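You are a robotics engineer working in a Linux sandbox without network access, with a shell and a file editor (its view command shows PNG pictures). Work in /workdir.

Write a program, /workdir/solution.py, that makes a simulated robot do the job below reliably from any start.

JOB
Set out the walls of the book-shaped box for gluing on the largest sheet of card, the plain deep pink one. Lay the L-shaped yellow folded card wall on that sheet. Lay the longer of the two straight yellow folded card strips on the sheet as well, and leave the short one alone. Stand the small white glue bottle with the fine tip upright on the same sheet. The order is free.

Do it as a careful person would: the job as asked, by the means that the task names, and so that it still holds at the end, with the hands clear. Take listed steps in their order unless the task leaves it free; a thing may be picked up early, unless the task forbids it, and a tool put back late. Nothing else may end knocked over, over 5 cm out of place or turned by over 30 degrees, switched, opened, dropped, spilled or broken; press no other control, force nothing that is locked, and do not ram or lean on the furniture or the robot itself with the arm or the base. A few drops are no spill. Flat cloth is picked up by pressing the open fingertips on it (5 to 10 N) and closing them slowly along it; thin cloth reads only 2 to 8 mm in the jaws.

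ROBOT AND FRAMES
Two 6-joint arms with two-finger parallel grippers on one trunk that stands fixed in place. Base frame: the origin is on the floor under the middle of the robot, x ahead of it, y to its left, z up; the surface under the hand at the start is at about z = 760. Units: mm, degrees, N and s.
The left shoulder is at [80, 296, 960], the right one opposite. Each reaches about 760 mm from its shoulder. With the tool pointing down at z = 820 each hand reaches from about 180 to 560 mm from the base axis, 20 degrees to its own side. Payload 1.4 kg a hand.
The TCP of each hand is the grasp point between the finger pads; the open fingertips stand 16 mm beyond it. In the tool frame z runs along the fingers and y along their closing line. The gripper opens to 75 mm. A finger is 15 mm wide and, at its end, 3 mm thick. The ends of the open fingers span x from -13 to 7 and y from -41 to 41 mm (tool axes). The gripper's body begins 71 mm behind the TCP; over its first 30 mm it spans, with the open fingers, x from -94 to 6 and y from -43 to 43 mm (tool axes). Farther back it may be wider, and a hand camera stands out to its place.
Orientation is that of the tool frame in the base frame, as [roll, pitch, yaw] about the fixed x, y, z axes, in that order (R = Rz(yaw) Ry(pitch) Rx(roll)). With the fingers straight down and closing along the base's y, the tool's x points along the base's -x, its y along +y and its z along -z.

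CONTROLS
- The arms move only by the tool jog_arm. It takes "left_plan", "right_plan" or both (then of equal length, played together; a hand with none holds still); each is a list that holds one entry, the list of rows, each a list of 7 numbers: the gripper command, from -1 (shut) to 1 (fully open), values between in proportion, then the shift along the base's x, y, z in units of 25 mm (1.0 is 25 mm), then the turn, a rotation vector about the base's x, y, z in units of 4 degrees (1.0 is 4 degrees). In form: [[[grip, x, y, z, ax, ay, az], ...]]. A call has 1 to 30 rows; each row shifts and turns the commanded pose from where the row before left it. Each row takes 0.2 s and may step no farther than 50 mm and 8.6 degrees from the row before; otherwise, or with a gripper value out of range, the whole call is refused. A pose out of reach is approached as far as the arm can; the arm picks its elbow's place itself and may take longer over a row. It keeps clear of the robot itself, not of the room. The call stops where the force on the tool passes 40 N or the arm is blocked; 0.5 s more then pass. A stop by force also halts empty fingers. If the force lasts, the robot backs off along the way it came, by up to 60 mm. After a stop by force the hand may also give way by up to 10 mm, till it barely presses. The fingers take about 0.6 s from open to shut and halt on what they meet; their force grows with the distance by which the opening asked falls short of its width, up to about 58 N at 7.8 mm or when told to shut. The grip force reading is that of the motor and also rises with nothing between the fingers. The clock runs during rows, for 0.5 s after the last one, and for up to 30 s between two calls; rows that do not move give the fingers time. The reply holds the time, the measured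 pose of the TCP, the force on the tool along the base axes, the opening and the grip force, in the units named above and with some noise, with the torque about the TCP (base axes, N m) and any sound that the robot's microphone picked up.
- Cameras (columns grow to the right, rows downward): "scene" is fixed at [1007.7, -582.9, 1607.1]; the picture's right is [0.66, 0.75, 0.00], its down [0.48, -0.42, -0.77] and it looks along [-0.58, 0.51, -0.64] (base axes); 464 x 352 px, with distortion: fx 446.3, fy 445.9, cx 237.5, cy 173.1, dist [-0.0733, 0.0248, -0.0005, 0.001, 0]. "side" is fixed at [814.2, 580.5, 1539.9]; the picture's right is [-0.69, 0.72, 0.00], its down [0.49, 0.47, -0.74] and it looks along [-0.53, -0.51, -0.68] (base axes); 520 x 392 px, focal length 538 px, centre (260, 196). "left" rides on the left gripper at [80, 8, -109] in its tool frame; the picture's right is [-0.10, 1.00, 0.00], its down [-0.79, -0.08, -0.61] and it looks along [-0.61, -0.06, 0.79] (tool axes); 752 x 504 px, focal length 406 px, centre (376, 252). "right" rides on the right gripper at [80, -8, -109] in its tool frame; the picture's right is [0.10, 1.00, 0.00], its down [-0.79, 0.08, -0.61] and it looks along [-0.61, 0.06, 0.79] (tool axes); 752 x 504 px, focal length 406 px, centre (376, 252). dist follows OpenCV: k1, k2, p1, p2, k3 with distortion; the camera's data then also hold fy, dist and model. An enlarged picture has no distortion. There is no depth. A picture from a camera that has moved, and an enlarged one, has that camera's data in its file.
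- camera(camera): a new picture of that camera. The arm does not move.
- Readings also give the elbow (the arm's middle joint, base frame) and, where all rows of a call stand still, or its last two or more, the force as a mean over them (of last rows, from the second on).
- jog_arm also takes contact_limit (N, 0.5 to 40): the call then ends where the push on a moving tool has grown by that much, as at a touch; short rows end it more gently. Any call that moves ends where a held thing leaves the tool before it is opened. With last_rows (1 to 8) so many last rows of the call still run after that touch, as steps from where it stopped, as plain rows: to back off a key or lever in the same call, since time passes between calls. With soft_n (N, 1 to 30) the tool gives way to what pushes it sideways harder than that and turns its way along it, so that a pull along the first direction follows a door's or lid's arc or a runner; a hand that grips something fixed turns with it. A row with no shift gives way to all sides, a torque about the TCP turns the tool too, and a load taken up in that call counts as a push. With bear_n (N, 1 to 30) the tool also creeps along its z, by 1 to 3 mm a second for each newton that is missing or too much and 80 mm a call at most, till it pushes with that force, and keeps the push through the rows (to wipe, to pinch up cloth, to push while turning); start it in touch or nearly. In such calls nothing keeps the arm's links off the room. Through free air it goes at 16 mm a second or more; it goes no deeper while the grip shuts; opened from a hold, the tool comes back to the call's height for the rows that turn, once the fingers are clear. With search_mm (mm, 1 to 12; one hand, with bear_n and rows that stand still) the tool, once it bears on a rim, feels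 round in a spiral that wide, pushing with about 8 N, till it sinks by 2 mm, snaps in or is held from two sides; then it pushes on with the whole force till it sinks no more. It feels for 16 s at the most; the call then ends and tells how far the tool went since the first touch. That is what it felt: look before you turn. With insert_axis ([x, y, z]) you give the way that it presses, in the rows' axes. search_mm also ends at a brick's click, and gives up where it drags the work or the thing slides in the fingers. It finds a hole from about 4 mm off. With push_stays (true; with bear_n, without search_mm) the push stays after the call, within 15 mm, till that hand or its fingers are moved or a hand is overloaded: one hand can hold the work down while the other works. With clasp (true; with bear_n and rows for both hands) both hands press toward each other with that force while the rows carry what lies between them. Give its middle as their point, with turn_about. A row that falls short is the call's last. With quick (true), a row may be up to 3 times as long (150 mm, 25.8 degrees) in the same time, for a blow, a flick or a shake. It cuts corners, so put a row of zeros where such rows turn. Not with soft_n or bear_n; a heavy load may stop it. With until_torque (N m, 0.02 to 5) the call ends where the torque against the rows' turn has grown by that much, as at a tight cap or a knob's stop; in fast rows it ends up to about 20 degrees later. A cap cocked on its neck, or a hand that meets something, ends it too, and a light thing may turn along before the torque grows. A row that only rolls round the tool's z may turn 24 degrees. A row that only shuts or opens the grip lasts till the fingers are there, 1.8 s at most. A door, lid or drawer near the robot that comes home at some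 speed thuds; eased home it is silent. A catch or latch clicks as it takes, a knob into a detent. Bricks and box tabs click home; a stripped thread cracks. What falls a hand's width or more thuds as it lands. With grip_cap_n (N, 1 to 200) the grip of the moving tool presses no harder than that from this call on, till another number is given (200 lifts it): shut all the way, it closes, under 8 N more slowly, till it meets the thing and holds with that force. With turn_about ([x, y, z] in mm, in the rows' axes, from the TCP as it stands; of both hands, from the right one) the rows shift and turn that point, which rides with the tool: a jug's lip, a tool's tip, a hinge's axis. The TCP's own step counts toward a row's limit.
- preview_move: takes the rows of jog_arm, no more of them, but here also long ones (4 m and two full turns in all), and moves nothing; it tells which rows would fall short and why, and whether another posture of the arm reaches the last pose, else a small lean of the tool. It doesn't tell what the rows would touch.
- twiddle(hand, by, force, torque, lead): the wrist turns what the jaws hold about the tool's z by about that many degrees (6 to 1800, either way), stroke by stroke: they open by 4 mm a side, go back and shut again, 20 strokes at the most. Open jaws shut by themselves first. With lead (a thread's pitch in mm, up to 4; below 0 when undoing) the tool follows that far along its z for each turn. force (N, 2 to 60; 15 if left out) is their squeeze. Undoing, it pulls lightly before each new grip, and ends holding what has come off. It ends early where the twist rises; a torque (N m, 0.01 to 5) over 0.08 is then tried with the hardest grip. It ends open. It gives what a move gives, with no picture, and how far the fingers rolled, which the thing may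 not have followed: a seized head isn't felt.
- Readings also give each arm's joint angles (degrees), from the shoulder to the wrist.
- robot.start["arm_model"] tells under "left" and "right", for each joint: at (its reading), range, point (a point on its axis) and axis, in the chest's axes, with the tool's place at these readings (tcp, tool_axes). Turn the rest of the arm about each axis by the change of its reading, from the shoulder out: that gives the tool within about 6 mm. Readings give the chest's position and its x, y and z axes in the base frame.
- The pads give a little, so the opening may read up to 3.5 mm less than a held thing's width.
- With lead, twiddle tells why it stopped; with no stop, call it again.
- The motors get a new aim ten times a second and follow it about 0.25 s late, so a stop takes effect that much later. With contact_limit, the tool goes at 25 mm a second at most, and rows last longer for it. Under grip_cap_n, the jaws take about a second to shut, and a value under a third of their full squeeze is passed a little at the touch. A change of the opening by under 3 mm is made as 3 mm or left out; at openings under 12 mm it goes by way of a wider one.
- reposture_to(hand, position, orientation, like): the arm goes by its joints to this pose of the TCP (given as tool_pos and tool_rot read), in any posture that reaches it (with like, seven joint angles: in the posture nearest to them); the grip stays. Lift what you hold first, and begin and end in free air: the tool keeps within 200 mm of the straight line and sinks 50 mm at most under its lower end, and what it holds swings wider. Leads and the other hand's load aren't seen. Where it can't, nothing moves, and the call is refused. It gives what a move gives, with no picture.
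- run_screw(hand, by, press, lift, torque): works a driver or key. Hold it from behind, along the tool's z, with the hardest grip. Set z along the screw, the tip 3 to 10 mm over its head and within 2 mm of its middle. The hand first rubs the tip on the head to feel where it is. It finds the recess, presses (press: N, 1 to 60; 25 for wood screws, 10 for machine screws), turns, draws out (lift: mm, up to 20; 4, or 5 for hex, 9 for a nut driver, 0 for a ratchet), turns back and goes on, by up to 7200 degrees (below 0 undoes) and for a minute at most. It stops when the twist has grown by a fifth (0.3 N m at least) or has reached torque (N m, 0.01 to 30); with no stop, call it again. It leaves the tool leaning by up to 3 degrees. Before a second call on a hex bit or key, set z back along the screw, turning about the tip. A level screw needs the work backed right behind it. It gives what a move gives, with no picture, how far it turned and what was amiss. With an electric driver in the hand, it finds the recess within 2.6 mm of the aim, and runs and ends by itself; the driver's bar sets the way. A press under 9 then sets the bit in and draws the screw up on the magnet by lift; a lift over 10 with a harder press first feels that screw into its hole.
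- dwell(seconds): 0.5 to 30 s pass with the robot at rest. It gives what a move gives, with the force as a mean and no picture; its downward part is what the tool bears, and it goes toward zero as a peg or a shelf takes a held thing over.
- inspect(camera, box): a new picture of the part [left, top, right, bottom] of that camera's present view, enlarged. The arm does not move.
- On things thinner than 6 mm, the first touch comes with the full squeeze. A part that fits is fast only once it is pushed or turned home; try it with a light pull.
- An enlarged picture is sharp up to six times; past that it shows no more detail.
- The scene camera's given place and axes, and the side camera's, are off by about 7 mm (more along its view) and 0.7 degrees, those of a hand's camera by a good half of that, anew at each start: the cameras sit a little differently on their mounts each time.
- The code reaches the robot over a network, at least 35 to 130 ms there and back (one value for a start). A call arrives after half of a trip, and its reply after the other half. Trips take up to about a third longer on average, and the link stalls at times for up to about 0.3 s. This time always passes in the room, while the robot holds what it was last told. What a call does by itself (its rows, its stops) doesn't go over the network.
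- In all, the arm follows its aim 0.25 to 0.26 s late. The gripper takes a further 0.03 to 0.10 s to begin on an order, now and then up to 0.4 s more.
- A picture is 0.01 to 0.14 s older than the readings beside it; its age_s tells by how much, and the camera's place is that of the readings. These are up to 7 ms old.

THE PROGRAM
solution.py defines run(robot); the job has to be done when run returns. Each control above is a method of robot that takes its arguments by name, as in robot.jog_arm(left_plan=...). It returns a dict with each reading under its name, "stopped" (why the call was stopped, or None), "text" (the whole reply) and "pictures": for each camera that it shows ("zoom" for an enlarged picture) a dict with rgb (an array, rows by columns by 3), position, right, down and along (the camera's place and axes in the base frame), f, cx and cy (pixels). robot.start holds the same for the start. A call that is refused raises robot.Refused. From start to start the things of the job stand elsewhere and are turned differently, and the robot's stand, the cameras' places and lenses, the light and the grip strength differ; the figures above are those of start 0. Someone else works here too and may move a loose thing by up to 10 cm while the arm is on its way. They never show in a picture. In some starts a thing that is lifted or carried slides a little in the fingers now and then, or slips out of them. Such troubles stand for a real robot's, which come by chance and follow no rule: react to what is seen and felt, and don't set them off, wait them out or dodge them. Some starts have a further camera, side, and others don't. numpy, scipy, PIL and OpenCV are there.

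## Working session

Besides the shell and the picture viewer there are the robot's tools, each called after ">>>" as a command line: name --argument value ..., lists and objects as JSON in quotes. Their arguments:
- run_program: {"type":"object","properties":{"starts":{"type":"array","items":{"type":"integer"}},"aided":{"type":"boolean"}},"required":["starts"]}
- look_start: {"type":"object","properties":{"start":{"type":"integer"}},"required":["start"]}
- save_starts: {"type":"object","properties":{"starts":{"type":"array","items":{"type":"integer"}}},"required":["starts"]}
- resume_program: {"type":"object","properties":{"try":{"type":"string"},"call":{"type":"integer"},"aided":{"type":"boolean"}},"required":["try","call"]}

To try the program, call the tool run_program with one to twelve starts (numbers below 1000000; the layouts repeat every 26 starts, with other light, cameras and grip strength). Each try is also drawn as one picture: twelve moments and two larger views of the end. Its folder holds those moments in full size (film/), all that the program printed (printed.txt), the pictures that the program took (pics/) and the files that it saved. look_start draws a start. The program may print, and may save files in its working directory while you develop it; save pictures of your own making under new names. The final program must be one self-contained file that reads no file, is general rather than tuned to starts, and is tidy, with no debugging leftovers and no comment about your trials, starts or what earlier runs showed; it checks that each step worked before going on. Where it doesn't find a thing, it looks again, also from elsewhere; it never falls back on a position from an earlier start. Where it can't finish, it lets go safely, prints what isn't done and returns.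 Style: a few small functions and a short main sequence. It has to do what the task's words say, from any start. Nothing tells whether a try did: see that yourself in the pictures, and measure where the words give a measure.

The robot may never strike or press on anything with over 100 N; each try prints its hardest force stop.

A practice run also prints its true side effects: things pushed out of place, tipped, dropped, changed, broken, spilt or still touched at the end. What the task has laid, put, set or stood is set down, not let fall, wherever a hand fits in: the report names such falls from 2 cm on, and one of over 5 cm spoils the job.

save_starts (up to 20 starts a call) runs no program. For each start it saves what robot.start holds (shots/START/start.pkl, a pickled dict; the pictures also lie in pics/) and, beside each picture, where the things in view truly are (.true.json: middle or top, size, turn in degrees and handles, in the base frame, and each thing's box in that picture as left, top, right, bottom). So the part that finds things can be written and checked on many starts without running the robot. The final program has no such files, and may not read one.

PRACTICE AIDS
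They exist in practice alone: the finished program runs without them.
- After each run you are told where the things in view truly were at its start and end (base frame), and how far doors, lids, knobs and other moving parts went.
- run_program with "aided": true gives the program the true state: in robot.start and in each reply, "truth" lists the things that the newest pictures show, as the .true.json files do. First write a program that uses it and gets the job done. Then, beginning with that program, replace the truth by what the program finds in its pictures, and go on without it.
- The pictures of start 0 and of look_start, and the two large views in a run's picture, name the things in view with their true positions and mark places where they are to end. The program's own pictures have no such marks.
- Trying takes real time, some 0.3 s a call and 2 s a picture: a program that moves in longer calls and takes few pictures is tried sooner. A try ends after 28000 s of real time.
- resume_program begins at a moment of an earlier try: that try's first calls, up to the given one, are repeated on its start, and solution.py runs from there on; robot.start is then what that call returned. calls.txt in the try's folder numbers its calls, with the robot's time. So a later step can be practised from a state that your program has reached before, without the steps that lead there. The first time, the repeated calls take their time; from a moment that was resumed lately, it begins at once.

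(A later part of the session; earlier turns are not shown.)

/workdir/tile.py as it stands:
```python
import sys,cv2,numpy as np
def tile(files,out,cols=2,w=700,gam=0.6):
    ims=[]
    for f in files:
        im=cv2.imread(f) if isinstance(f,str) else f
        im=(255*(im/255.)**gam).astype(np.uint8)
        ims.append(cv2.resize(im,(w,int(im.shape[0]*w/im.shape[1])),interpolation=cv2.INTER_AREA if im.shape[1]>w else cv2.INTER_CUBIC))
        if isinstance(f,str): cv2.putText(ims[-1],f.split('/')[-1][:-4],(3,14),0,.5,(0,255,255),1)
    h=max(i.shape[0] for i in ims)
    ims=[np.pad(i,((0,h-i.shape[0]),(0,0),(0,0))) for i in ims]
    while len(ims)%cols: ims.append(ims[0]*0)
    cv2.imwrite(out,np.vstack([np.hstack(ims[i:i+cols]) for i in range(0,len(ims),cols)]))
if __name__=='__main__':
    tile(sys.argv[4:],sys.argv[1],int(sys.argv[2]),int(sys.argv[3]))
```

View /workdir/v/a.png

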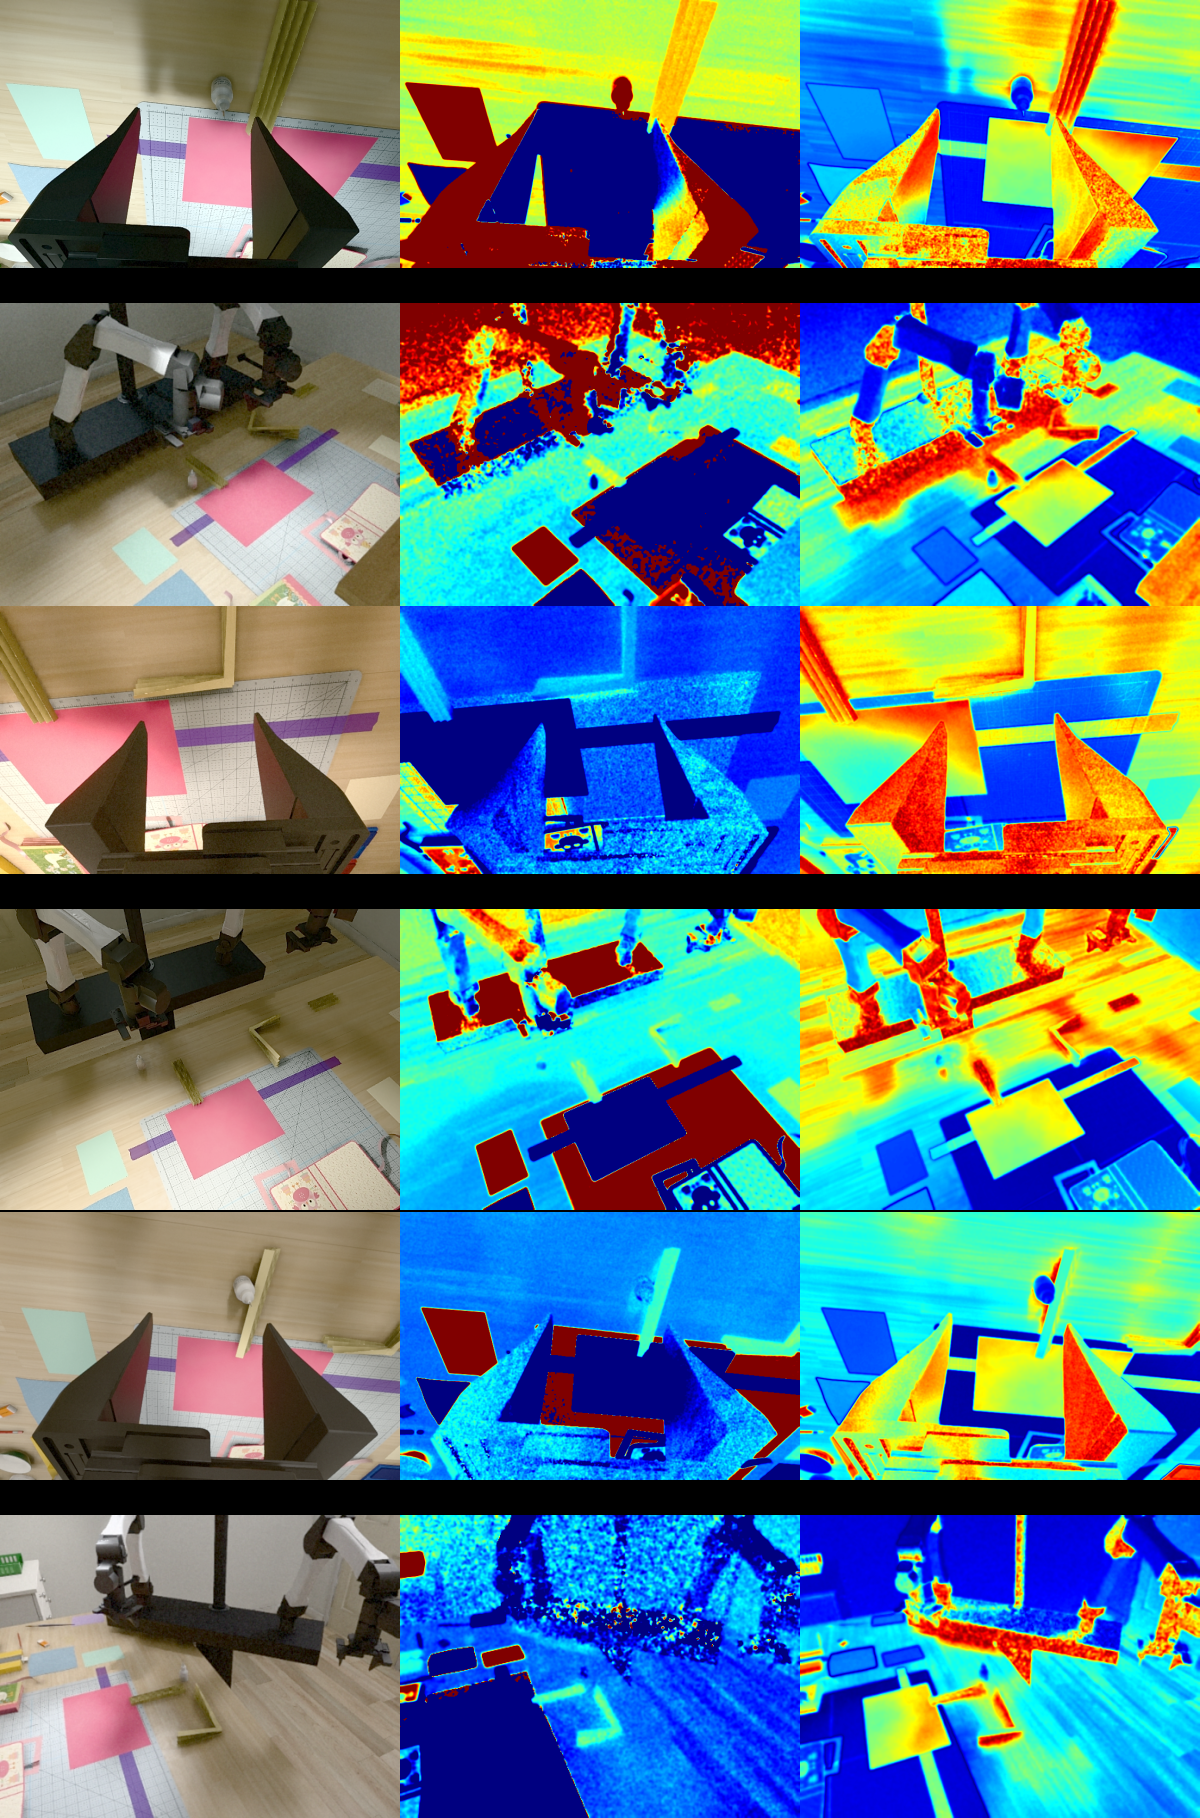

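```bash
mkdir -p /workdir/src; cd /workdir/src; cat > 0_head.py <<'E'
"""Set out the L-shaped wall, the long strip and the glue bottle on the pink sheet.

Both arms are first calibrated on the edges of the sheet. Then, thing by thing, the desk is
surveyed, a grasp and a spot are planned, and the thing is moved and looked at again.
Units are mm and degrees. A thing's pose is (x, y, yaw); a hand's pose is (x, y, z, heading,
pitch): the fingers lean by pitch toward the heading and close across it.
"""
from collections import namedtuple
from itertools import product

import cv2
import numpy as np
from scipy.optimize import least_squares
from scipy.spatial.transform import Rotation

TABLE = 760.0
SHEET_Z = 762.0
SHEET_HALF = np.array([105.0, 148.5])
UP = np.array([0.0, 0.0, 1.0])
OPEN = 75.0
FINGERTIP = 16.0


class Trouble(Exception):
    """A step did not work, and the things have to be looked at anew."""


# ---------------------------------------------------------------- geometry

def wrap(angle, period=360.0):
    return (angle + period / 2) % period - period / 2


def unit(yaw):
    a = np.radians(yaw)
    return np.stack([np.cos(a), np.sin(a), 0 * a], -1)


def turn(vector):
    return cv2.Rodrigues(np.radians(vector))[0]


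def placed(points, pose):
    """Points of a thing's own frame in the base frame; poses and points broadcast."""
    pose = np.asarray(pose, float)
    c, s = np.cos(np.radians(pose[..., 2])), np.sin(np.radians(pose[..., 2]))
    x, y = points[..., 0], points[..., 1]
    rest = [points[..., i] for i in range(2, points.shape[-1])]
    return np.stack(np.broadcast_arrays(pose[..., 0] + c * x - s * y, pose[..., 1] + s * x + c * y, *rest), -1)


def relative(points, pose):
    """The inverse of placed, for one pose."""
    shift = np.zeros(points.shape[-1])
    shift[:2] = pose[:2]
    return placed(points - shift, (0, 0, -pose[2]))


def frame(hand):
    """Place and axes of the tool for hand poses."""
    heading, pitch = hand[..., 3], np.radians(hand[..., 4])[..., None]
    ahead, c, s = unit(heading), np.cos(pitch), np.sin(pitch)
    return hand[..., :3], np.stack([-c * ahead - s * UP, unit(heading + 90.0), s * ahead - c * UP], -1)


def box(xs, ys, zs):
    return np.array(list(product(xs, ys, zs)), float)


E
cat > 1_shapes.py <<'E'
# ---------------------------------------------------------------- the things

# parts: convex pieces that make the outline. posts: upright cylinders (x, y, height, radius) that
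# fill the thing. grasps: (x, y, z, heading). turns: yaws under which it looks the same.
# opening: of the jaws before and after the grasp. held: least and most width in the jaws.
Shape = namedtuple("Shape", "name parts posts grasps turns opening held squeeze")
Thing = namedtuple("Thing", "shape pose")


def posts(first, last, count):
    return np.linspace(np.array(first, float), np.array(last, float), count)


def wall_shape():
    long_leg = np.vstack([box((-65, -52), [90], (0, 19)), box((-65, -52), [-90], (0, 54))])
    short_leg = np.vstack([box([-65], (77, 90), (0, 19)), box([65], (77, 90), (0, 48))])
    filled = np.vstack([posts((-58, 83, 21, 9), (-58, -84, 56, 9), 12), posts((-43, 83, 25, 9), (59, 83, 50, 9), 8)])
    grasps = [(-58.5, 90 - s, 4, h) for s in (45, 65, 85, 105) for h in (90, -90)]
    grasps += [(s - 65, 83.5, 4, h) for s in (45, 65) for h in (0, 180)]
    return Shape("L-shaped wall", [long_leg, short_leg], filled, np.array(grasps, float), [0], 40, (7, 20), 6)


def strip_shape(width, height):
    filled = np.vstack([posts((-83, y, height, 8), (83, y, height, 8), 12) for y in {8 - width / 2, width / 2 - 8}])
    grasps = np.array([(s, 0, 2.5, 0) for s in range(-60, 61, 15)], float)
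    body = box((-90, 90), (-width / 2, width / 2), (0, height))
    return Shape("long strip", [body], filled, grasps, [0, 180], width + 24, (1, 22), 6)


def bottle_parts():
    def ring(radius, z):
        return unit(np.arange(0.0, 360.0, 22.5)) * radius + z * UP
    profile = [[(12.5, 0), (13.5, 2), (13.5, 40), (12, 45), (8, 49)], [(8.5, 48), (8.5, 59)], [(4.5, 59), (2, 71)]]
    return [np.vstack([ring(*point) for point in piece]) for piece in profile]


def bottle_shape():
    filled = np.array([(0, 0, 47, 14), (0, 0, 61, 9), (0, 0, 83, 4)], float)
    return Shape("glue bottle", bottle_parts(), filled, np.array([(0, 0, 17, 0)], float),
                 list(range(0, 360, 15)), 56, (20, 31), 10)


WALL = wall_shape()
STRIP = strip_shape(40, 13)
STRIP_ON_EDGE = strip_shape(16, 38)
BOTTLE = bottle_shape()


E
cat > 2_arm.py <<'E'
# ---------------------------------------------------------------- the arms

class Kinematics:
    """Closed-form joint angles of one arm, with the sizes from the robot's own model."""

    def __init__(self, model, chest):
        point, tcp = np.array(model["point"]) + chest, np.array(model["tcp"]) + chest
        axes = np.array(model["tool_axes"]).T
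        self.base = np.array([*point[0][:2], point[1][2]])
        self.offset = np.linalg.norm(point[1] - self.base)
        wrist = point[6] + axes[:, 2] * ((point[5] - point[6]) @ axes[:, 2])
        self.wrist = (wrist - tcp) @ axes
        self.links = [np.linalg.norm(v) for v in (point[3] - point[1], point[4] - point[3], wrist - point[4])]
        used = [0, 1, 3, 4, 5, 6]
        angles, _, pivots, _ = self.solve(tcp, axes)
        self.sign = np.sign((np.array(model["axis"])[used] * pivots).sum(1))
        self.zero = np.array(model["at"])[used] - self.sign * angles
        self.range = np.array(model["range"])[used]

    def solve(self, place, axes):
        """Angles, points and axes of the six joints, and the reach that is left over."""
        upper, fore, last = self.links
        wrist, z = place + axes @ self.wrist, axes[..., 2]
        rel = wrist - self.base
        yaw = np.arctan2(rel[..., 1], rel[..., 0])
        out, side = unit(np.degrees(yaw)), unit(np.degrees(yaw) + 90.0)

        def along(angle):
            return out * np.sin(angle)[..., None] + UP * np.cos(angle)[..., None]

        tip = np.arctan2((z * out).sum(-1), z[..., 2])
        r, h = (rel * out).sum(-1) - self.offset - last * np.sin(tip), rel[..., 2] - last * np.cos(tip)
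        span = np.hypot(r, h)
        lift = np.arctan2(r, h) - np.arccos(np.clip((upper**2 + span**2 - fore**2) / (2 * upper * span), -1, 1))
        bend = np.arccos(np.clip((span**2 - upper**2 - fore**2) / (2 * upper * fore), -1, 1))
        swing = np.arcsin(np.clip((z * side).sum(-1), -1, 1))
        pivot = along(tip - np.pi / 2)
        roll = np.arctan2(-(pivot * axes[..., 1]).sum(-1), (pivot * axes[..., 0]).sum(-1))
        angles = np.degrees(np.stack([yaw, lift, bend, tip - lift - bend, swing, roll], -1))
        shoulder = self.base + self.offset * out
        points = [self.base, shoulder, shoulder + upper * along(lift), wrist - last * along(tip), wrist, wrist]
        return angles, points, [UP, side, side, side, pivot, z], upper + fore - span

    def room(self, hand):
        """How far hand poses are from the arm's limits; below zero they are not to be used."""
        angles, _, _, slack = self.solve(*frame(hand))
        middle = self.range.mean(1)
        beyond = np.abs(wrap(self.sign * angles + self.zero - middle)) - (self.range[:, 1] - middle)
        return np.minimum(-beyond.max(-1) - 10.0, slack - 12.0)

    def path(self, start, end, fractions):
        """Hand poses between two others, sweeping round the arm's base."""
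        def polar(hand):
            x, y = hand[..., 0] - self.base[0], hand[..., 1] - self.base[1]
            bearing = np.degrees(np.arctan2(y, x))
            return np.stack([np.hypot(x, y), bearing, hand[..., 2], wrap(hand[..., 3] - bearing), hand[..., 4]], -1)
        a, b = polar(start)[..., None, :], polar(end)[..., None, :]
        radius, bearing, z, heading, pitch = np.moveaxis(a + (b - a) * fractions[:, None], -1, 0)
        x, y, _ = np.moveaxis(self.base + radius[..., None] * unit(bearing), -1, 0)
        return np.stack([x, y, z, heading + bearing, pitch], -1)


def bent(place, axes, points, pivots, offsets):
    """The tool's place and axes when the joints stand off their readings by these offsets."""
    for point, pivot, offset in zip(points[::-1], pivots[::-1], offsets[::-1]):
        rotation = turn(pivot * offset)
        place, axes = point + rotation @ (place - point), rotation @ axes
    return place, axes


class Arm:
    """Moves one hand to true poses, allowing for the calibrated joint offsets."""

    def __init__(self, rig, side):
        self.rig, self.side = rig, side
        self.kin = Kinematics(rig.reply["arm_model"][side], np.array(rig.reply["chest position"]))
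        self.outward = np.sign(self.kin.base[1])
        self.offsets = np.zeros(6)
        self.opening = OPEN

    @property
    def width(self):
        return self.rig.reply[self.side + "_width"]

    def reading(self):
        angles = self.rig.reply[self.side + "_tool_rot"]
        axes = Rotation.from_euler("xyz", angles, degrees=True).as_matrix()
        return np.array(self.rig.reply[self.side + "_tool_pos"]), axes

    def true_frame(self, reading=None):
        reading = reading or self.reading()
        return bent(*reading, *self.kin.solve(*reading)[1:3], self.offsets)

    def hand(self):
        place, axes = self.true_frame()
        heading = np.degrees(np.arctan2(-axes[0, 1], axes[1, 1]))
        return np.array([*place, heading, np.degrees(np.arctan2(-axes[2, 0], -axes[2, 2]))])

    def reading_for(self, hand):
        place, axes = want = frame(hand)
        for _ in range(3):
            got = self.true_frame((place, axes))
            place, axes = place + want[0] - got[0], want[1] @ got[1].T @ axes
        return place, axes

    def jog(self, rows, **options):
        """Plays rows of (shift, turn); tells why they were stopped, if they were."""
        grip = 2 * self.opening / OPEN - 1
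        rows = [[grip, *(np.array(row[:3]) / 25), *(np.array(row[3:]) / 4)] for row in rows]
        for first in range(0, len(rows), 30):
            plan = {self.side + "_plan": [np.round(rows[first:first + 30], 4).tolist()]}
            self.rig.reply = self.rig.robot.jog_arm(**plan, **options)
            if self.rig.reply["stopped"]:
                return self.rig.reply["stopped"]
        return None

    def move(self, target, step=30.0):
        """Goes to a pose, starting and stopping gently, at about step mm a row."""
        start = self.hand()
        coarse = self.kin.path(start, target, np.linspace(0, 1, 9))
        change = np.abs(np.diff(coarse, axis=0))
        length = max(np.linalg.norm(change[:, :3], axis=1).sum(), 6 * np.hypot(*change[:, 3:].sum(0)))
        count = int(length / step) + 1 + 2 * (length > step)
        speed = np.minimum(np.minimum(np.arange(count), np.arange(count)[::-1]) + 1, 3)
        poses = self.kin.path(start, target, np.cumsum(speed) / speed.sum())
        frames = [self.reading()] + [self.reading_for(pose) for pose in poses]
        rows = [[*(q - p), *Rotation.from_matrix(b @ a.T).as_rotvec(degrees=True)]
                for (p, a), (q, b) in zip(frames, frames[1:])]
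        stopped = self.jog(rows)
        if stopped:
            raise Trouble(f"the {self.side} hand was stopped: {stopped}")

    def reach(self, target, step=30.0, tolerance=1.5):
        """Goes to a pose and takes up what the soft joints leave short."""
        for _ in range(4):
            self.move(target, step)
            if np.linalg.norm(self.hand()[:3] - target[:3]) < tolerance:
                break

    def grip(self, opening, rows=1, **options):
        """Changes the opening, in as many steps as there are rows."""
        openings = np.linspace(self.width, opening, rows + 1)[1:].clip(0, OPEN)
        plan = [[2 * value / OPEN - 1, 0, 0, 0, 0, 0, 0] for value in [*openings, opening]]
        self.opening = opening
        self.rig.reply = self.rig.robot.jog_arm(**{self.side + "_plan": [plan]}, **options)

    def rise(self, z, step=30.0):
        hand = self.hand()
        if hand[2] < z - 5:
            self.move(np.array([*hand[:2], z, *hand[3:]]), step)

    def park(self):
        """Swings out to the side, clear of the desk's things and of the cameras' view."""
        target = np.array([*(self.kin.base + 215 * unit(80 * self.outward))[:2], 970, 80 * self.outward, 10])
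        if np.linalg.norm(self.hand()[:3] - target[:3]) > 30:
            self.rise(TRAVEL_Z)
            self.move(target, 38.0)


TRAVEL_Z = 885.0


E
cd ..; cat > t.py <<'E'
import pickle,cv2,numpy as np
# nominal fingertip pixel and finger outline in the hand cameras
from tile import tile
ims=[]
for c in ('right','left'):
    st=np.array([pickle.load(open(f'shots/{s}/start.pkl','rb'))['pictures'][c]['rgb'] for s in range(40)])
    im=np.median(st,0).astype(np.uint8)[...,::-1].copy(); im=(255*(im/255.)**.6).astype(np.uint8)
    d=pickle.load(open('shots/0/start.pkl','rb')); p=d['pictures'][c]
    from scipy.spatial.transform import Rotation
    R=Rotation.from_euler('xyz',d[c+'_tool_rot'],degrees=True).as_matrix(); t=np.array(d[c+'_tool_pos'])
    def pr(x):
        v=t+R@np.array(x,float)-p['position']; return (int(p['cx']+p['f']*(v@p['right'])/(v@p['along'])),int(p['cy']+p['f']*(v@p['down'])/(v@p['along'])))
    for sg in (1,-1):
        for x in [(7,37.5,16),(7,41,16),(-13,37.5,16),(6,37.5,-71),(6,58,-71),(-94,37.5,-71),(-45,37.5,-40),(6,48,-40)]:
            cv2.circle(im,pr((x[0],x[1]*sg,x[2])),3,(0,255,0),-1)
    for x in [(6,0,-71),(-44,0,-71),(-94,0,-71)]: cv2.circle(im,pr(x),3,(0,255,255),-1)
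    ims.append(im)
tile(ims,'v/a.png',2,752,1)
E
python3 t.py
```

```text
(no output)
```

View /workdir/v/a.png

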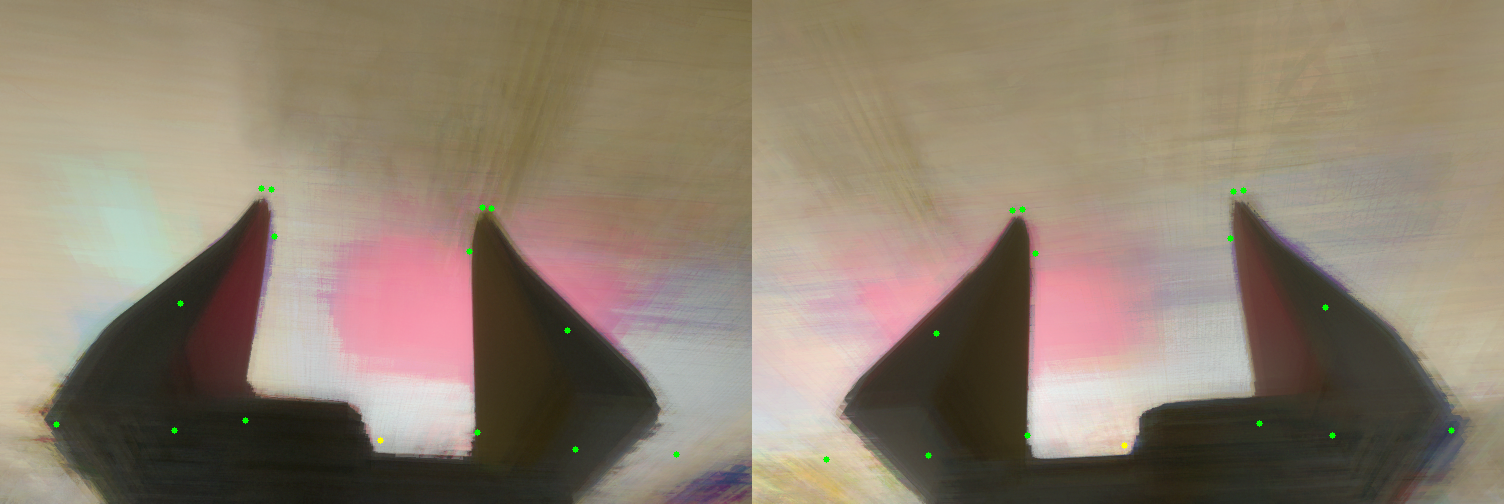

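```bash
cd /workdir; cat > t.py <<'E'
import pickle,cv2,numpy as np
def ray(s,u,v):
    p=pickle.load(open(f'shots/{s}/start.pkl','rb'))['pictures']['scene']
    K=np.array([[p['f'],0,p['cx']],[0,p['fy'],p['cy']],[0,0,1]])
    x,y=cv2.undistortPoints(np.array([[[u/1.5,v/1.5]]],float),K,p['dist']).ravel()
    d=p['right']*x+p['down']*y+p['along']; return p['position'],d/np.linalg.norm(d)
def tri(obs):
    A=np.zeros((3,3));b=np.zeros(3)
    for o in obs:
        c,d=ray(*o); M=np.eye(3)-np.outer(d,d); A+=M;b+=M@c
    return np.linalg.solve(A,b).round()
print('front right top',tri([(0,72,318),(2,127,853-528),(6,90,238),(8,180,690-528),(1,1036-696,470),(5,848-696,1345-1056)]))
print('front right bottom',tri([(0,80,344),(2,137,879-528),(6,96,262),(8,186,716-528),(5,857-696,1367-1056)]))
print('front left top',tri([(8,628,750-528),(4,476,1157-1056),(9,1250-696,900-528)][:2]))
E
python3 t.py
```

```text
front right top [ 171. -425.  863.]
front right bottom [ 179. -428.  808.]
front left top [181. 425. 883.]
```

```bash
cd /workdir/src; cat > 3_view.py <<'E'
# ---------------------------------------------------------------- pictures

class View:
    """A picture, the pose of its camera, and what the robot itself hides in it."""

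    def __init__(self, camera, picture, joints=None):
        self.camera, self.joints, self.f = camera, joints, picture["f"]
        self.centre = np.array([picture["cx"], picture["cy"]])
        self.given = np.array(picture["position"]), np.array([picture[k] for k in ("right", "down", "along")]).T
        self.eye, self.axes = self.given
        self.rgb = np.ascontiguousarray(picture["rgb"])
        if "dist" in picture:
            lens = np.array([[self.f, 0, picture["cx"]], [0, picture.get("fy", self.f), picture["cy"]], [0, 0, 1]])
            self.rgb = cv2.undistort(self.rgb, lens, np.array(picture["dist"], float))
        self.size = np.array(self.rgb.shape[1::-1])
        self.open = np.ones(self.rgb.shape[:2], np.uint8)
        smooth = cv2.GaussianBlur(self.rgb.astype(np.float32), (0, 0), 1.2)
        r, g, b = cv2.split(smooth)
        self.hue = np.degrees(np.arctan2(np.sqrt(3) * (g - b), 2 * r - g - b))
        self.value = smooth.max(-1)
        self.saturation = (self.value - smooth.min(-1)) / (self.value + 3)

    def aim(self, mount, offsets=None):
        """Corrects the camera's pose for its seat on the mount and for the joint offsets."""
        eye, axes = self.given
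        self.eye, self.axes = eye + axes @ mount[:3], axes @ turn(mount[3:])
        if self.joints:
            self.eye, self.axes = bent(self.eye, self.axes, *self.joints, offsets)

    def project(self, points):
        local = (points - self.eye) @ self.axes
        return self.centre + self.f * local[..., :2] / np.maximum(local[..., 2:], 5.0)

    def ground(self, pixels, z=TABLE):
        """Where the rays through pixels meet the level z."""
        flat = (pixels - self.centre) / self.f
        rays = flat @ self.axes[:, :2].T + self.axes[:, 2]
        return self.eye + rays * ((z - self.eye[2]) / np.minimum(rays[..., 2:], -0.02))

    def hide(self, points, margin):
        """Marks the outline of a convex piece of the robot as hidden."""
        ahead = points[(points - self.eye) @ self.axes[:, 2] > 20]
        if len(ahead) > 2:
            hull = cv2.convexHull(self.project(ahead).clip(-5000, 5000).astype(np.int32))
            cv2.fillConvexPoly(self.open, hull, 0)
            cv2.polylines(self.open, [hull], True, 0, margin)


def hand_pieces(width):
    """Convex pieces of the gripper in the tool frame."""
    inner = width / 2
    finger = np.vstack([box((-13, 6), (inner, inner + 3), [FINGERTIP]), box([6], [inner + 18], [-45]),
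                        box((-94, 6), (inner, inner + 22), [-64])])
    return [finger, finger * (1, -1, 1), box((-94, 6), (-60, 60), (-62, -100))]


def arm_pieces(arm):
    """Convex pieces round the links of an arm, in the base frame."""
    place, axes = arm.true_frame()
    _, shoulder, elbow, fore, wrist, _ = arm.kin.solve(place, axes)[1]
    ball = np.vstack([np.eye(3), -np.eye(3), box((-1, 1), (-1, 1), (-1, 1)) / np.sqrt(3)])
    palm, lens = place + axes @ (-44, 0, -100), place + axes @ (84, 0, -114)
    links = [(shoulder - 80 * UP, shoulder, 60), (shoulder, elbow, 55), (elbow, fore, 70), (fore, wrist, 85),
             (wrist, palm, 45), (palm, lens, 25)]
    return [np.vstack([a + radius * ball, b + radius * ball]) for a, b, radius in links]


PLATFORM = box((-100, 185), (-435, 435), (800, 880))


class Rig:
    """The robot with its latest readings and its calibration."""

    def __init__(self, robot):
        self.robot, self.reply = robot, robot.start
        self.arms = {side: Arm(self, side) for side in ("right", "left")}
        self.mounts = {camera: np.zeros(6) for camera in robot.start["pictures"]}
        self.first = {camera: self.view(camera, picture) for camera, picture in robot.start["pictures"].items()}
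        self.fixed = [camera for camera in self.first if camera not in self.arms]

    def view(self, camera, picture):
        own = self.arms.get(camera)
        view = View(camera, picture, own.kin.solve(*own.reading())[1:3] if own else None)
        self.aim(view)
        view.hide(PLATFORM, 1)
        for arm in self.arms.values():
            place, axes = arm.true_frame()
            for piece in hand_pieces(arm.width):
                view.hide(place + piece @ axes.T, 8 if self.mounts[camera].any() or not own else 36)
            for piece in [] if arm is own else arm_pieces(arm):
                view.hide(piece, 1)
        return view

    def aim(self, view):
        view.aim(self.mounts[view.camera], self.arms[view.camera].offsets if view.joints else None)

    def look(self, camera):
        return self.view(camera, self.robot.camera(camera=camera)["pictures"][camera])

    def zoom(self, camera, points):
        """An enlarged picture of a fixed camera that takes in these points, if it can see any."""
        whole = self.first[camera]
        self.aim(whole)
        pixels = whole.project(points)
        low, high = pixels.min(0).clip(0, whole.size), pixels.max(0).clip(0, whole.size)
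        if (high - low).min() < 25:
            return None
        reply = self.robot.inspect(camera=camera, box=[int(v) for v in (*low, *high)])
        return self.view(camera, reply["pictures"]["zoom"])


def vantage(arm, point, swing, pitch, distance):
    """A hand pose from which the hand's camera sees a point above the fingertips, or None."""
    bearing = np.degrees(np.arctan2(*(point - arm.kin.base)[1::-1]))
    options = []
    for lean, back, aside in product(np.arange(-5.0, 41, 5), (1.0, 0.85, 0.7), (1.0, 0.6, 0.3, 0.0)):
        hand = np.array([0, 0, 0, bearing + swing * aside, lean])
        hand[:3] = point - frame(hand)[1] @ ((80, 0, -109) + distance * back * np.array([-0.42, 0, 0.91]))
        if hand[2] > TRAVEL_Z - 15 and arm.kin.room(hand) > 3 and self_clearance(hand) > 15:
            options.append((abs(lean - pitch) + 60 * (1 - back) + 30 * (1 - aside), list(hand)))
    return np.array(min(options)[1]) if options else None


def look_from(rig, arm, hand):
    arm.rise(TRAVEL_Z)
    arm.move(hand, 36.0)
    return rig.look(arm.side)


# ---------------------------------------------------------------- the sheet and the calibration

def sheet_mask(view):
    """The largest deep pink patch on the desk."""
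    pink = (view.hue > -45) & (view.hue < 12) & (view.saturation > 0.2) & (view.value > 25) & (view.open > 0)
    nearby = cv2.dilate(view.saturation * pink, np.ones((7, 7)))
    pink = cv2.morphologyEx((pink & (view.saturation > 0.55 * nearby)).astype(np.uint8), cv2.MORPH_OPEN, np.ones((5, 5)))
    count, labels, stats, middles = cv2.connectedComponentsWithStats(pink)
    spots = view.ground(middles[1:], SHEET_Z)
    areas = stats[1:, cv2.CC_STAT_AREA] * (np.hypot(spots[:, 0], spots[:, 1]) < 900)
    if count < 2 or areas.max() < 400:
        return np.zeros_like(pink)
    main = np.argmax(areas)
    same = (areas > 0.08 * areas[main]) & (np.linalg.norm(spots - spots[main], axis=1) < 230)
    same &= np.array([view.saturation[labels == i + 1].mean() if same[i] else 0 for i in range(count - 1)]) \
        > 0.7 * view.saturation[labels == main + 1].mean()
    return np.isin(labels, np.flatnonzero(same) + 1).astype(np.uint8)


def sheet_edge(view):
    """Pixels on the sheet's outline, leaving out where the robot or the picture's rim cuts it."""
    outline = cv2.morphologyEx(sheet_mask(view), cv2.MORPH_GRADIENT, np.ones((3, 3)))
    free = cv2.erode(view.open, np.ones((9, 9)), borderValue=0)
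    pixels = np.argwhere(outline & free)[:, ::-1].astype(float)
    return pixels[np.random.default_rng(0).permutation(len(pixels))[:250]]


def beyond_edge(points, sheet):
    return (np.abs(relative(points, sheet)[..., :2]) - SHEET_HALF).max(-1)


def fit_sheet(views):
    """The sheet's pose from its outline in the pictures, or None."""
    points = np.vstack([view.ground(sheet_edge(view), SHEET_Z) for view in views])
    if len(points) < 100:
        return None
    middle, size, yaw = cv2.minAreaRect(points[:, :2].astype(np.float32))
    fits = []
    for quarter, corner in product((0, 1), product((-1, 1), repeat=2)):
        spare = SHEET_HALF - np.roll(size, quarter) / 2
        guess = [*placed(spare * corner, (*middle, yaw + 90 * quarter)), yaw + 90 * quarter]
        guess = least_squares(lambda pose: beyond_edge(points, pose), guess, loss="cauchy", f_scale=8).x
        fits.append(least_squares(lambda pose: beyond_edge(points, pose), guess, loss="cauchy", f_scale=2))
    best = min(fits, key=lambda fit: fit.cost)
    return np.array([*best.x[:2], wrap(best.x[2], 180)]) if np.median(np.abs(best.fun)) < 12 else None


def fingertips(views):
    """Pixels of the two open fingertips: the tops of what stays dark in all of a hand's pictures."""
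    light = np.median([view.value for view in views], axis=0) / 2 + np.max([view.value for view in views], axis=0) / 2
    tips = []
    for left in (215, 435):
        patch = light[165:255, left:left + 100]
        dark = patch < (np.percentile(patch, 3) + np.median(patch)) / 2
        _, labels = cv2.connectedComponents(dark.astype(np.uint8))
        rows, columns = np.nonzero((labels == labels[-1, np.argmin(patch[-1])]) & dark)
        if len(rows) < 200:
            return None
        tips.append((left + columns[rows <= rows.min() + 2].mean(), 165 + rows.min()))
    return np.array(tips)


def adjust(rig, views, sheet):
    """Fits the joint offsets, the cameras' seats and the sheet's pose to the sheet's outline."""
    cameras, arms = list(rig.mounts), list(rig.arms.values())
    edges = [sheet_edge(view) for view in views]
    tips = []
    for arm in arms:
        seen = fingertips([view for view in views if view.camera == arm.side] + [rig.first[arm.side]])
        place, axes = arm.reading()
        probe = rig.look(arm.side)
        probe.joints = None
        if seen is not None:
            tips.append((probe, place + box([3.5], (-39, 39), [FINGERTIP]) @ axes.T, seen))
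    spread = [[15, 15, 2]] + [[1, 1.5, 1.5, 2.5, 2.5, 2.5]] * len(arms)
    spread += [[3, 3, 5, 0.35, 0.35, 0.35] if camera in rig.arms else [5, 5, 9, 0.6, 0.6, 0.6] for camera in cameras]
    spread = np.concatenate(spread)

    def misfit(scaled, softness):
        values = scaled * spread
        for arm, offsets in zip(arms, values[3:].reshape(-1, 6)):
            arm.offsets = offsets
        rig.mounts = dict(zip(cameras, values[3:].reshape(-1, 6)[len(arms):]))
        errors = []
        for view, edge in zip(views, edges):
            rig.aim(view)
            errors.append(beyond_edge(view.ground(edge, SHEET_Z), sheet + values[:3]))
        errors = np.concatenate(errors)
        errors = [np.sign(errors) * softness * np.sqrt(np.log1p((errors / softness) ** 2)) / 5]
        for probe, points, seen in tips:
            rig.aim(probe)
            errors.append(np.tanh((probe.project(points) - seen).ravel() / 30) * 20)
        return np.concatenate([*errors, scaled])

    scaled = np.zeros(len(spread))
    for softness in (20, 5, 2):
        scaled = least_squares(misfit, scaled, args=(softness,), max_nfev=12).x
    misfit(scaled, 2)
    sheet = sheet + (scaled * spread)[:3]
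    off = [np.median(np.abs(beyond_edge(view.ground(edge, SHEET_Z), sheet))) for view, edge in zip(views, edges) if len(edge)]
    return sheet, np.array(off)


def sheet_corners(sheet, rim):
    return placed(box(*[(-half - rim, half + rim) for half in SHEET_HALF], [SHEET_Z]), sheet)


def calibrate(rig):
    """Lets all cameras look at the sheet, the hands' from several sides, and makes them agree."""
    for arm in rig.arms.values():
        arm.park()
    sheet = fit_sheet([rig.look(camera) for camera in rig.fixed])
    views = [rig.zoom(camera, sheet_corners(sheet, 40)) for camera in rig.fixed]
    for arm in rig.arms.values():
        for swing, pitch, distance in ((45, 5, 370), (0, 30, 330), (-30, 15, 350), (15, 0, 280)):
            aim = placed(np.array([0, 0, SHEET_Z]), sheet)
            hand = vantage(arm, aim, swing * arm.outward, pitch, distance)
            if hand is not None:
                views.append(look_from(rig, arm, hand))
        arm.park()
    sheet, off = adjust(rig, [view for view in views if view], sheet)
    print("calib", sheet.round(1), off.round(1), {s: a.offsets.round(1) for s, a in rig.arms.items()}, {c: m.round(1) for c, m in rig.mounts.items()})
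    return sheet


E
cat > 5_plan.py <<'E'
# ---------------------------------------------------------------- planning

Move = namedtuple("Move", "arm thing grasp pitch spot")
PITCHES = np.array([0.0, 10.0, 18.0, 25.0, 31.0, 37.0])


def hand_balls(width):
    """Balls (x, y, z, radius) in the tool frame that fill the fingers, the body and the camera."""
    finger = np.array([(2, 3, 11, 5), (-8, 3, 11, 5), (1, 4, -3, 6), (-13, 4, -3, 6), (0, 7, -20, 8), (-22, 6, -20, 8),
                       (-2, 10, -42, 11), (-38, 8, -42, 11), (-2, 12, -62, 12), (-62, 8, -58, 10), (-88, 8, -68, 10)], float)
    finger[:, 1] += width / 2
    body = [(-8, 0, -85, 14), (-44, 0, -95, 24), (-84, 0, -85, 14), (-44, 0, -150, 40), (40, 0, -114, 9), (84, 0, -114, 21)]
    return np.vstack([body, finger, finger * (1, -1, 1, 1)])


def hand_in_room(hand, width):
    place, axes = frame(hand)
    balls = hand_balls(width)
    return place[..., None, :] + balls[:, :3] @ np.swapaxes(axes, -1, -2), balls[:, 3]


def self_clearance(hand):
    """Gap between the hand and the robot's platform, or between the hand's body and the desk."""
    middles, radii = hand_in_room(hand, OPEN)
    outside = np.abs(middles - PLATFORM.mean(0)) - np.ptp(PLATFORM, axis=0) / 2
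    platform = np.linalg.norm(np.maximum(outside, 0), axis=-1) - radii
    return np.minimum(platform.min(-1), (middles[..., :6, 2] - radii[:6]).min(-1) - TABLE)


def gap(middles, radii, filled):
    """Least distance between balls and upright posts; sets of either broadcast."""
    middles, filled = middles[..., :, None, :].astype(np.float32), filled[..., None, :, :].astype(np.float32)
    across = np.hypot(middles[..., 0] - filled[..., 0], middles[..., 1] - filled[..., 1]) - filled[..., 3]
    above = middles[..., 2] - TABLE - filled[..., 2]
    distance = np.hypot(np.maximum(across, 0), np.maximum(above, 0)) + np.minimum(np.maximum(across, above), 0)
    return (distance - radii[:, None].astype(np.float32)).min((-1, -2))


def posts_of(things):
    far_away = np.array([[-5000.0, 0, 0, 0]])
    return np.vstack([far_away] + [placed(thing.shape.posts, thing.pose) for thing in things])


def underside(shape, poses, height):
    """Balls along the bottom of a thing that is held at this height."""
    middles = placed(shape.posts[:, :3], poses[..., None, :])
    middles[..., 2] = TABLE + height + shape.posts[:, 3]
    return middles, shape.posts[:, 3]


def grasp_pose(grasp, pitch, pose, level=TABLE):
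    """The hand's pose for a grasp on a thing in that pose; the grasp's z is that of the fingertips."""
    tips = FINGERTIP * np.cos(np.radians(pitch)) + 5 * np.sin(np.radians(pitch))
    x, y, z = np.moveaxis(placed(grasp[..., :3], pose), -1, 0)
    return np.stack(np.broadcast_arrays(x, y, level + z + tips, grasp[..., 3] + pose[..., 2], pitch), -1)


def raised(hand, height):
    return hand + np.array([0, 0, height, 0, 0])


def backed_off(hand, distance=95.0):
    """The pose farther back along the fingers, from where the camera sees the grasp."""
    return np.concatenate([hand[..., :3] - distance * frame(hand)[1][..., 2], hand[..., 3:]], -1)


def rim_margin(shape, poses, sheet):
    """How far inside the sheet's edges a thing lies; below zero it hangs over."""
    corners = placed(np.vstack(shape.parts), poses[..., None, :])
    return -beyond_edge(corners, sheet).max(-1)


def risk(margin, scale):
    """A cost that is 1 at no margin and fades with it."""
    return np.exp(-np.maximum(margin / scale, 0)) - 2 * np.minimum(margin / scale, 0)


def reach_cost(arm, hand, height):
    room = np.minimum(arm.kin.room(hand), arm.kin.room(raised(hand, height)))
    return np.where(room > 0, 0.6 * risk(room, 10), np.inf)


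def pick_options(arms, thing, obstacles):
    """Grasps that an arm can reach without touching anything: (cost, arm, grasp, pitch)."""
    shape, options = thing.shape, []
    grasps = np.array([(*placed(g[:3], (0, 0, yaw)), g[3] + yaw) for g in shape.grasps for yaw in shape.turns])
    hands = grasp_pose(grasps[:, None], PITCHES, thing.pose)
    clear = np.minimum(gap(*hand_in_room(hands, shape.opening), obstacles), self_clearance(hands) - 5)
    clear = np.minimum(clear, self_clearance(backed_off(hands)) - 5)
    behind, radii = hand_in_room(hands, shape.opening)
    clear = np.minimum(clear, gap(behind[..., :6, :], radii[:6], posts_of([thing])) + 5)
    off_centre = np.linalg.norm(grasps[:, :2] - shape.posts[:, :2].mean(0), axis=1)[:, None]
    cost = 3 * risk(clear, 5) + (off_centre / 100) ** 2 + (PITCHES / 60) ** 2
    for arm in arms:
        total = cost + reach_cost(arm, hands, 100) + np.where(arm.kin.room(backed_off(hands)) > 0, 0, np.inf)
        options += [(total[g, p], arm, grasps[g], PITCHES[p]) for g, p in np.argwhere(total < 12)]
    return options


def sheet_spots(shape, sheet):
    """Poses on the sheet, with the cost of their nearness to its edges."""
    step = 10 if len(shape.turns) < 3 else 16
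    poses = box(np.arange(-80, 81, step), np.arange(-128, 129, 16), np.arange(0, 360, 15 if len(shape.turns) < 3 else 30))
    poses = placed(poses, sheet) + (0, 0, sheet[2])
    margin = rim_margin(shape, poses, sheet)
    return poses[margin > -12], 3 * risk(margin[margin > -12], 8)


def best_moves(arms, thing, others, sheet, count):
    """The cheapest ways to move one thing, each to a different spot: (costs, moves)."""
    obstacles = posts_of(others)
    spots, cost = sheet_spots(thing.shape, sheet)
    cost = cost + 3 * risk(gap(*underside(thing.shape, spots, 0), obstacles), 7)
    spots, cost = spots[cost < 14], cost[cost < 14]
    options = sorted(pick_options(arms, thing, obstacles), key=lambda option: option[0])[:160]
    if not options or not len(spots):
        return np.zeros(0), []
    table = np.array([base + reach_cost(arm, grasp_pose(grasp, pitch, spots), 70) for base, arm, grasp, pitch in options])
    cost = cost + table.min(0)
    found = {}
    for s in np.argsort(cost)[:int(np.isfinite(cost).sum())]:
        _, arm, grasp, pitch = options[np.argmin(table[:, s])]
        kind = (*np.round(spots[s, :2] / 8), round(spots[s, 2]) % 360 if len(thing.shape.turns) < 3 else 0)
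        found.setdefault(kind, (cost[s], Move(arm, thing, grasp, pitch, spots[s])))
        if len(found) == count:
            break
    moves = [move for _, move in found.values()]
    if not moves:
        return np.zeros(0), []
    clear = gap(*hand_in_room(place_hands(moves), thing.shape.opening), obstacles)
    return np.array([cost for cost, _ in found.values()]) + 3 * risk(clear, 7), moves


def place_hands(moves):
    return np.array([grasp_pose(move.grasp, move.pitch, move.spot, SHEET_Z) for move in moves])


def crowding(earlier, later):
    """The cost of each pair of moves for how near the later one comes to the thing set down before."""
    shape, spots = later[0].thing.shape, np.array([move.spot for move in later])
    bottom, hands = underside(shape, spots, 0), hand_in_room(place_hands(later), shape.opening)
    standing = [placed(move.thing.shape.posts, move.spot) for move in earlier]
    return np.array([3 * risk(gap(*bottom, filled), 7) + 3 * risk(gap(*hands, filled), 7) for filled in standing])


def plan_in_order(arms, todo, done, sheet):
    """The cheapest set of moves for these things in this order: (cost, moves)."""
    lists = [best_moves(arms, thing, done + todo[i + 1:], sheet, 200) for i, thing in enumerate(todo)]
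    if not all(moves for _, moves in lists):
        return np.inf, []
    total = sum(np.ix_(*[costs.astype(np.float32) for costs, _ in lists]))
    for a, b in combinations(range(len(todo)), 2):
        total += np.expand_dims(crowding(lists[a][1], lists[b][1]), [i for i in range(len(todo)) if i not in (a, b)])
    best = np.unravel_index(np.argmin(total), total.shape)
    return total[best], [moves[i] for i, (_, moves) in zip(best, lists)]


def plan(arms, todo, done, sheet):
    """Moves for all things still to be set out, so that each leaves room for the later ones."""
    best = np.inf, []
    for order in permutations(todo):
        best = min(best, plan_in_order(arms, list(order), done, sheet), key=lambda found: found[0])
        if best[0] < 2.0 * len(todo):
            break
    return best


E
sed -i 's/from itertools import product/from itertools import combinations, permutations, product/' 0_head.py
cd ..; cat > build.sh <<'E'
#!/bin/sh
cd /workdir; cat src/[0-9]_*.py > core.py; cat core.py "$@" > solution.py
E
chmod +x build.sh; ./build.sh; cat > truth.py <<'E'

def true_things(truth):
    T = {t['name']: t for t in truth}
    out = {}
    if 'fine-tip glue bottle' in T:
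        t = T['fine-tip glue bottle']; out['bottle'] = Thing(BOTTLE, np.array([*t['centre'][:2], 0.]))
    if 'long folded card strip' in T:
        t = T['long folded card strip']; flat = t['tilt'] > 70
        out['strip'] = Thing(STRIP if flat else STRIP_ON_EDGE, np.array([*placed(np.array([-3., -3. if flat else 0]), (*t['centre'][:2], t['yaw'])), t['yaw']]))
    if 'folded card corner' in T:
        t = T['folded card corner']; out['wall'] = Thing(WALL, np.array([*t['centre'][:2], t['yaw']]))
    if 'sheet of card' in T:
        t = T['sheet of card']; out['sheet'] = np.array([*t['centre'][:2], t['yaw']])
    return out
E
cat > dev.py <<'E'
import pickle,json,glob,sys,time
exec(open('/workdir/core.py').read()); exec(open('/workdir/truth.py').read())
np.set_printoptions(precision=1,suppress=True,linewidth=200)
class Fake:
    def __init__(s,n): s.start=pickle.load(open(f'/workdir/shots/{n}/start.pkl','rb'))
def truth_of(n): return true_things([t for f in glob.glob(f'/workdir/shots/{n}/pics/*.true.json') for t in json.load(open(f))['things']])
E
cat > tplan.py <<'E'
exec(open('dev.py').read())
rig=Rig(Fake(0)); arms=list(rig.arms.values()); ims=[]
for n in range(26):
    T=truth_of(n); t=time.time()
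    cost,moves=plan(arms,[T['bottle'],T['strip'],T['wall']],[],T['sheet'])
    print(n,'%.1f %.1fs'%(cost,time.time()-t),[f"{m.thing.shape.name[0:4]} {m.arm.side[0]} p{m.pitch:.0f} m{rim_margin(m.thing.shape,m.spot,T['sheet']):.0f}" for m in moves])
    im=np.full((300,300,3),255,np.uint8); px=lambda p:(np.stack([150-p[...,1]/2.7,340-p[...,0]/2.5],-1)).astype(np.int32)
    cv2.fillConvexPoly(im,cv2.convexHull(px(sheet_corners(T['sheet'],0))),(200,170,255))
    for m in moves:
        for pose,col in((m.thing.pose,(160,160,160)),(m.spot,(0,150,150))):
            for part in m.thing.shape.parts: cv2.fillConvexPoly(im,cv2.convexHull(px(placed(part,pose))),col)
            h=grasp_pose(m.grasp,m.pitch,pose); p,R=frame(h)
            cv2.line(im,tuple(px(p)),tuple(px(p+R@(84,0,-114))),(255,0,0) if m.arm.side=='left' else (0,0,255),1)
    cv2.putText(im,str(n),(3,20),0,.7,(0,0,0),2); ims.append(im)
from tile import tile
tile(ims,'v/a.png',7,220,1)
E
python3 tplan.py
```

```text
0 1.3 1.5s ['glue r p25 m39', 'long l p18 m15', 'L-sh l p10 m26']
1 1.6 1.3s ['glue r p25 m39', 'long r p25 m40', 'L-sh r p31 m26']
2 3.2 1.1s ['glue l p37 m60', 'long r p25 m15', 'L-sh l p0 m26']
3 2.0 1.4s ['glue r p25 m39', 'long l p25 m27', 'L-sh l p31 m15']
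4 1.8 1.3s ['glue r p25 m76', 'long r p18 m15', 'L-sh r p37 m26']
5 1.5 1.3s ['glue r p25 m39', 'long r p18 m40', 'L-sh r p18 m26']
6 1.5 1.3s ['glue r p25 m76', 'long r p18 m15', 'L-sh l p18 m26']
7 2.4 1.1s ['glue r p37 m76', 'long r p31 m15', 'L-sh l p37 m26']
8 1.7 1.2s ['glue r p31 m76', 'long r p25 m15', 'L-sh l p31 m26']
9 2.2 1.2s ['glue r p37 m28', 'long r p37 m23', 'L-sh r p37 m26']
10 3.7 1.1s ['glue r p0 m39', 'long r p10 m25', 'L-sh l p31 m15']
11 2.8 1.2s ['glue l p37 m60', 'long r p37 m23', 'L-sh l p25 m20']
12 1.8 1.4s ['glue l p31 m76', 'long r p25 m15', 'L-sh l p25 m26']
13 1.5 1.4s ['glue l p31 m39', 'long r p18 m35', 'L-sh r p37 m26']
14 1.8 1.2s ['glue l p31 m39', 'long r p25 m23', 'L-sh r p37 m26']
15 1.9 1.0s ['glue r p0 m44', 'long r p25 m26', 'L-sh r p25 m26']
16 2.2 1.5s ['glue r p25 m23', 'long r p31 m40', 'L-sh r p37 m27']
17 1.9 1.3s ['glue r p31 m76', 'long r p25 m23', 'L-sh l p31 m20']
18 1.2 1.3s ['glue r p25 m39', 'long r p25 m40', 'L-sh l p18 m26']
19 2.1 1.0s ['glue l p31 m39', 'long r p25 m33', 'L-sh r p37 m26']
20 5.4 1.9s ['long r p37 m15', 'glue r p37 m28', 'L-sh l p37 m10']
21 1.7 1.2s ['glue r p0 m23', 'long r p25 m40', 'L-sh l p18 m26']
22 1.9 1.3s ['glue r p37 m92', 'long r p25 m15', 'L-sh l p25 m26']
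23 1.6 0.9s ['glue r p0 m76', 'long r p10 m26', 'L-sh r p18 m26']
24 1.6 1.3s ['glue l p31 m39', 'long r p18 m35', 'L-sh r p37 m26']
25 9.5 5.3s ['long r p18 m40', 'L-sh r p0 m15', 'glue r p0 m28']
```

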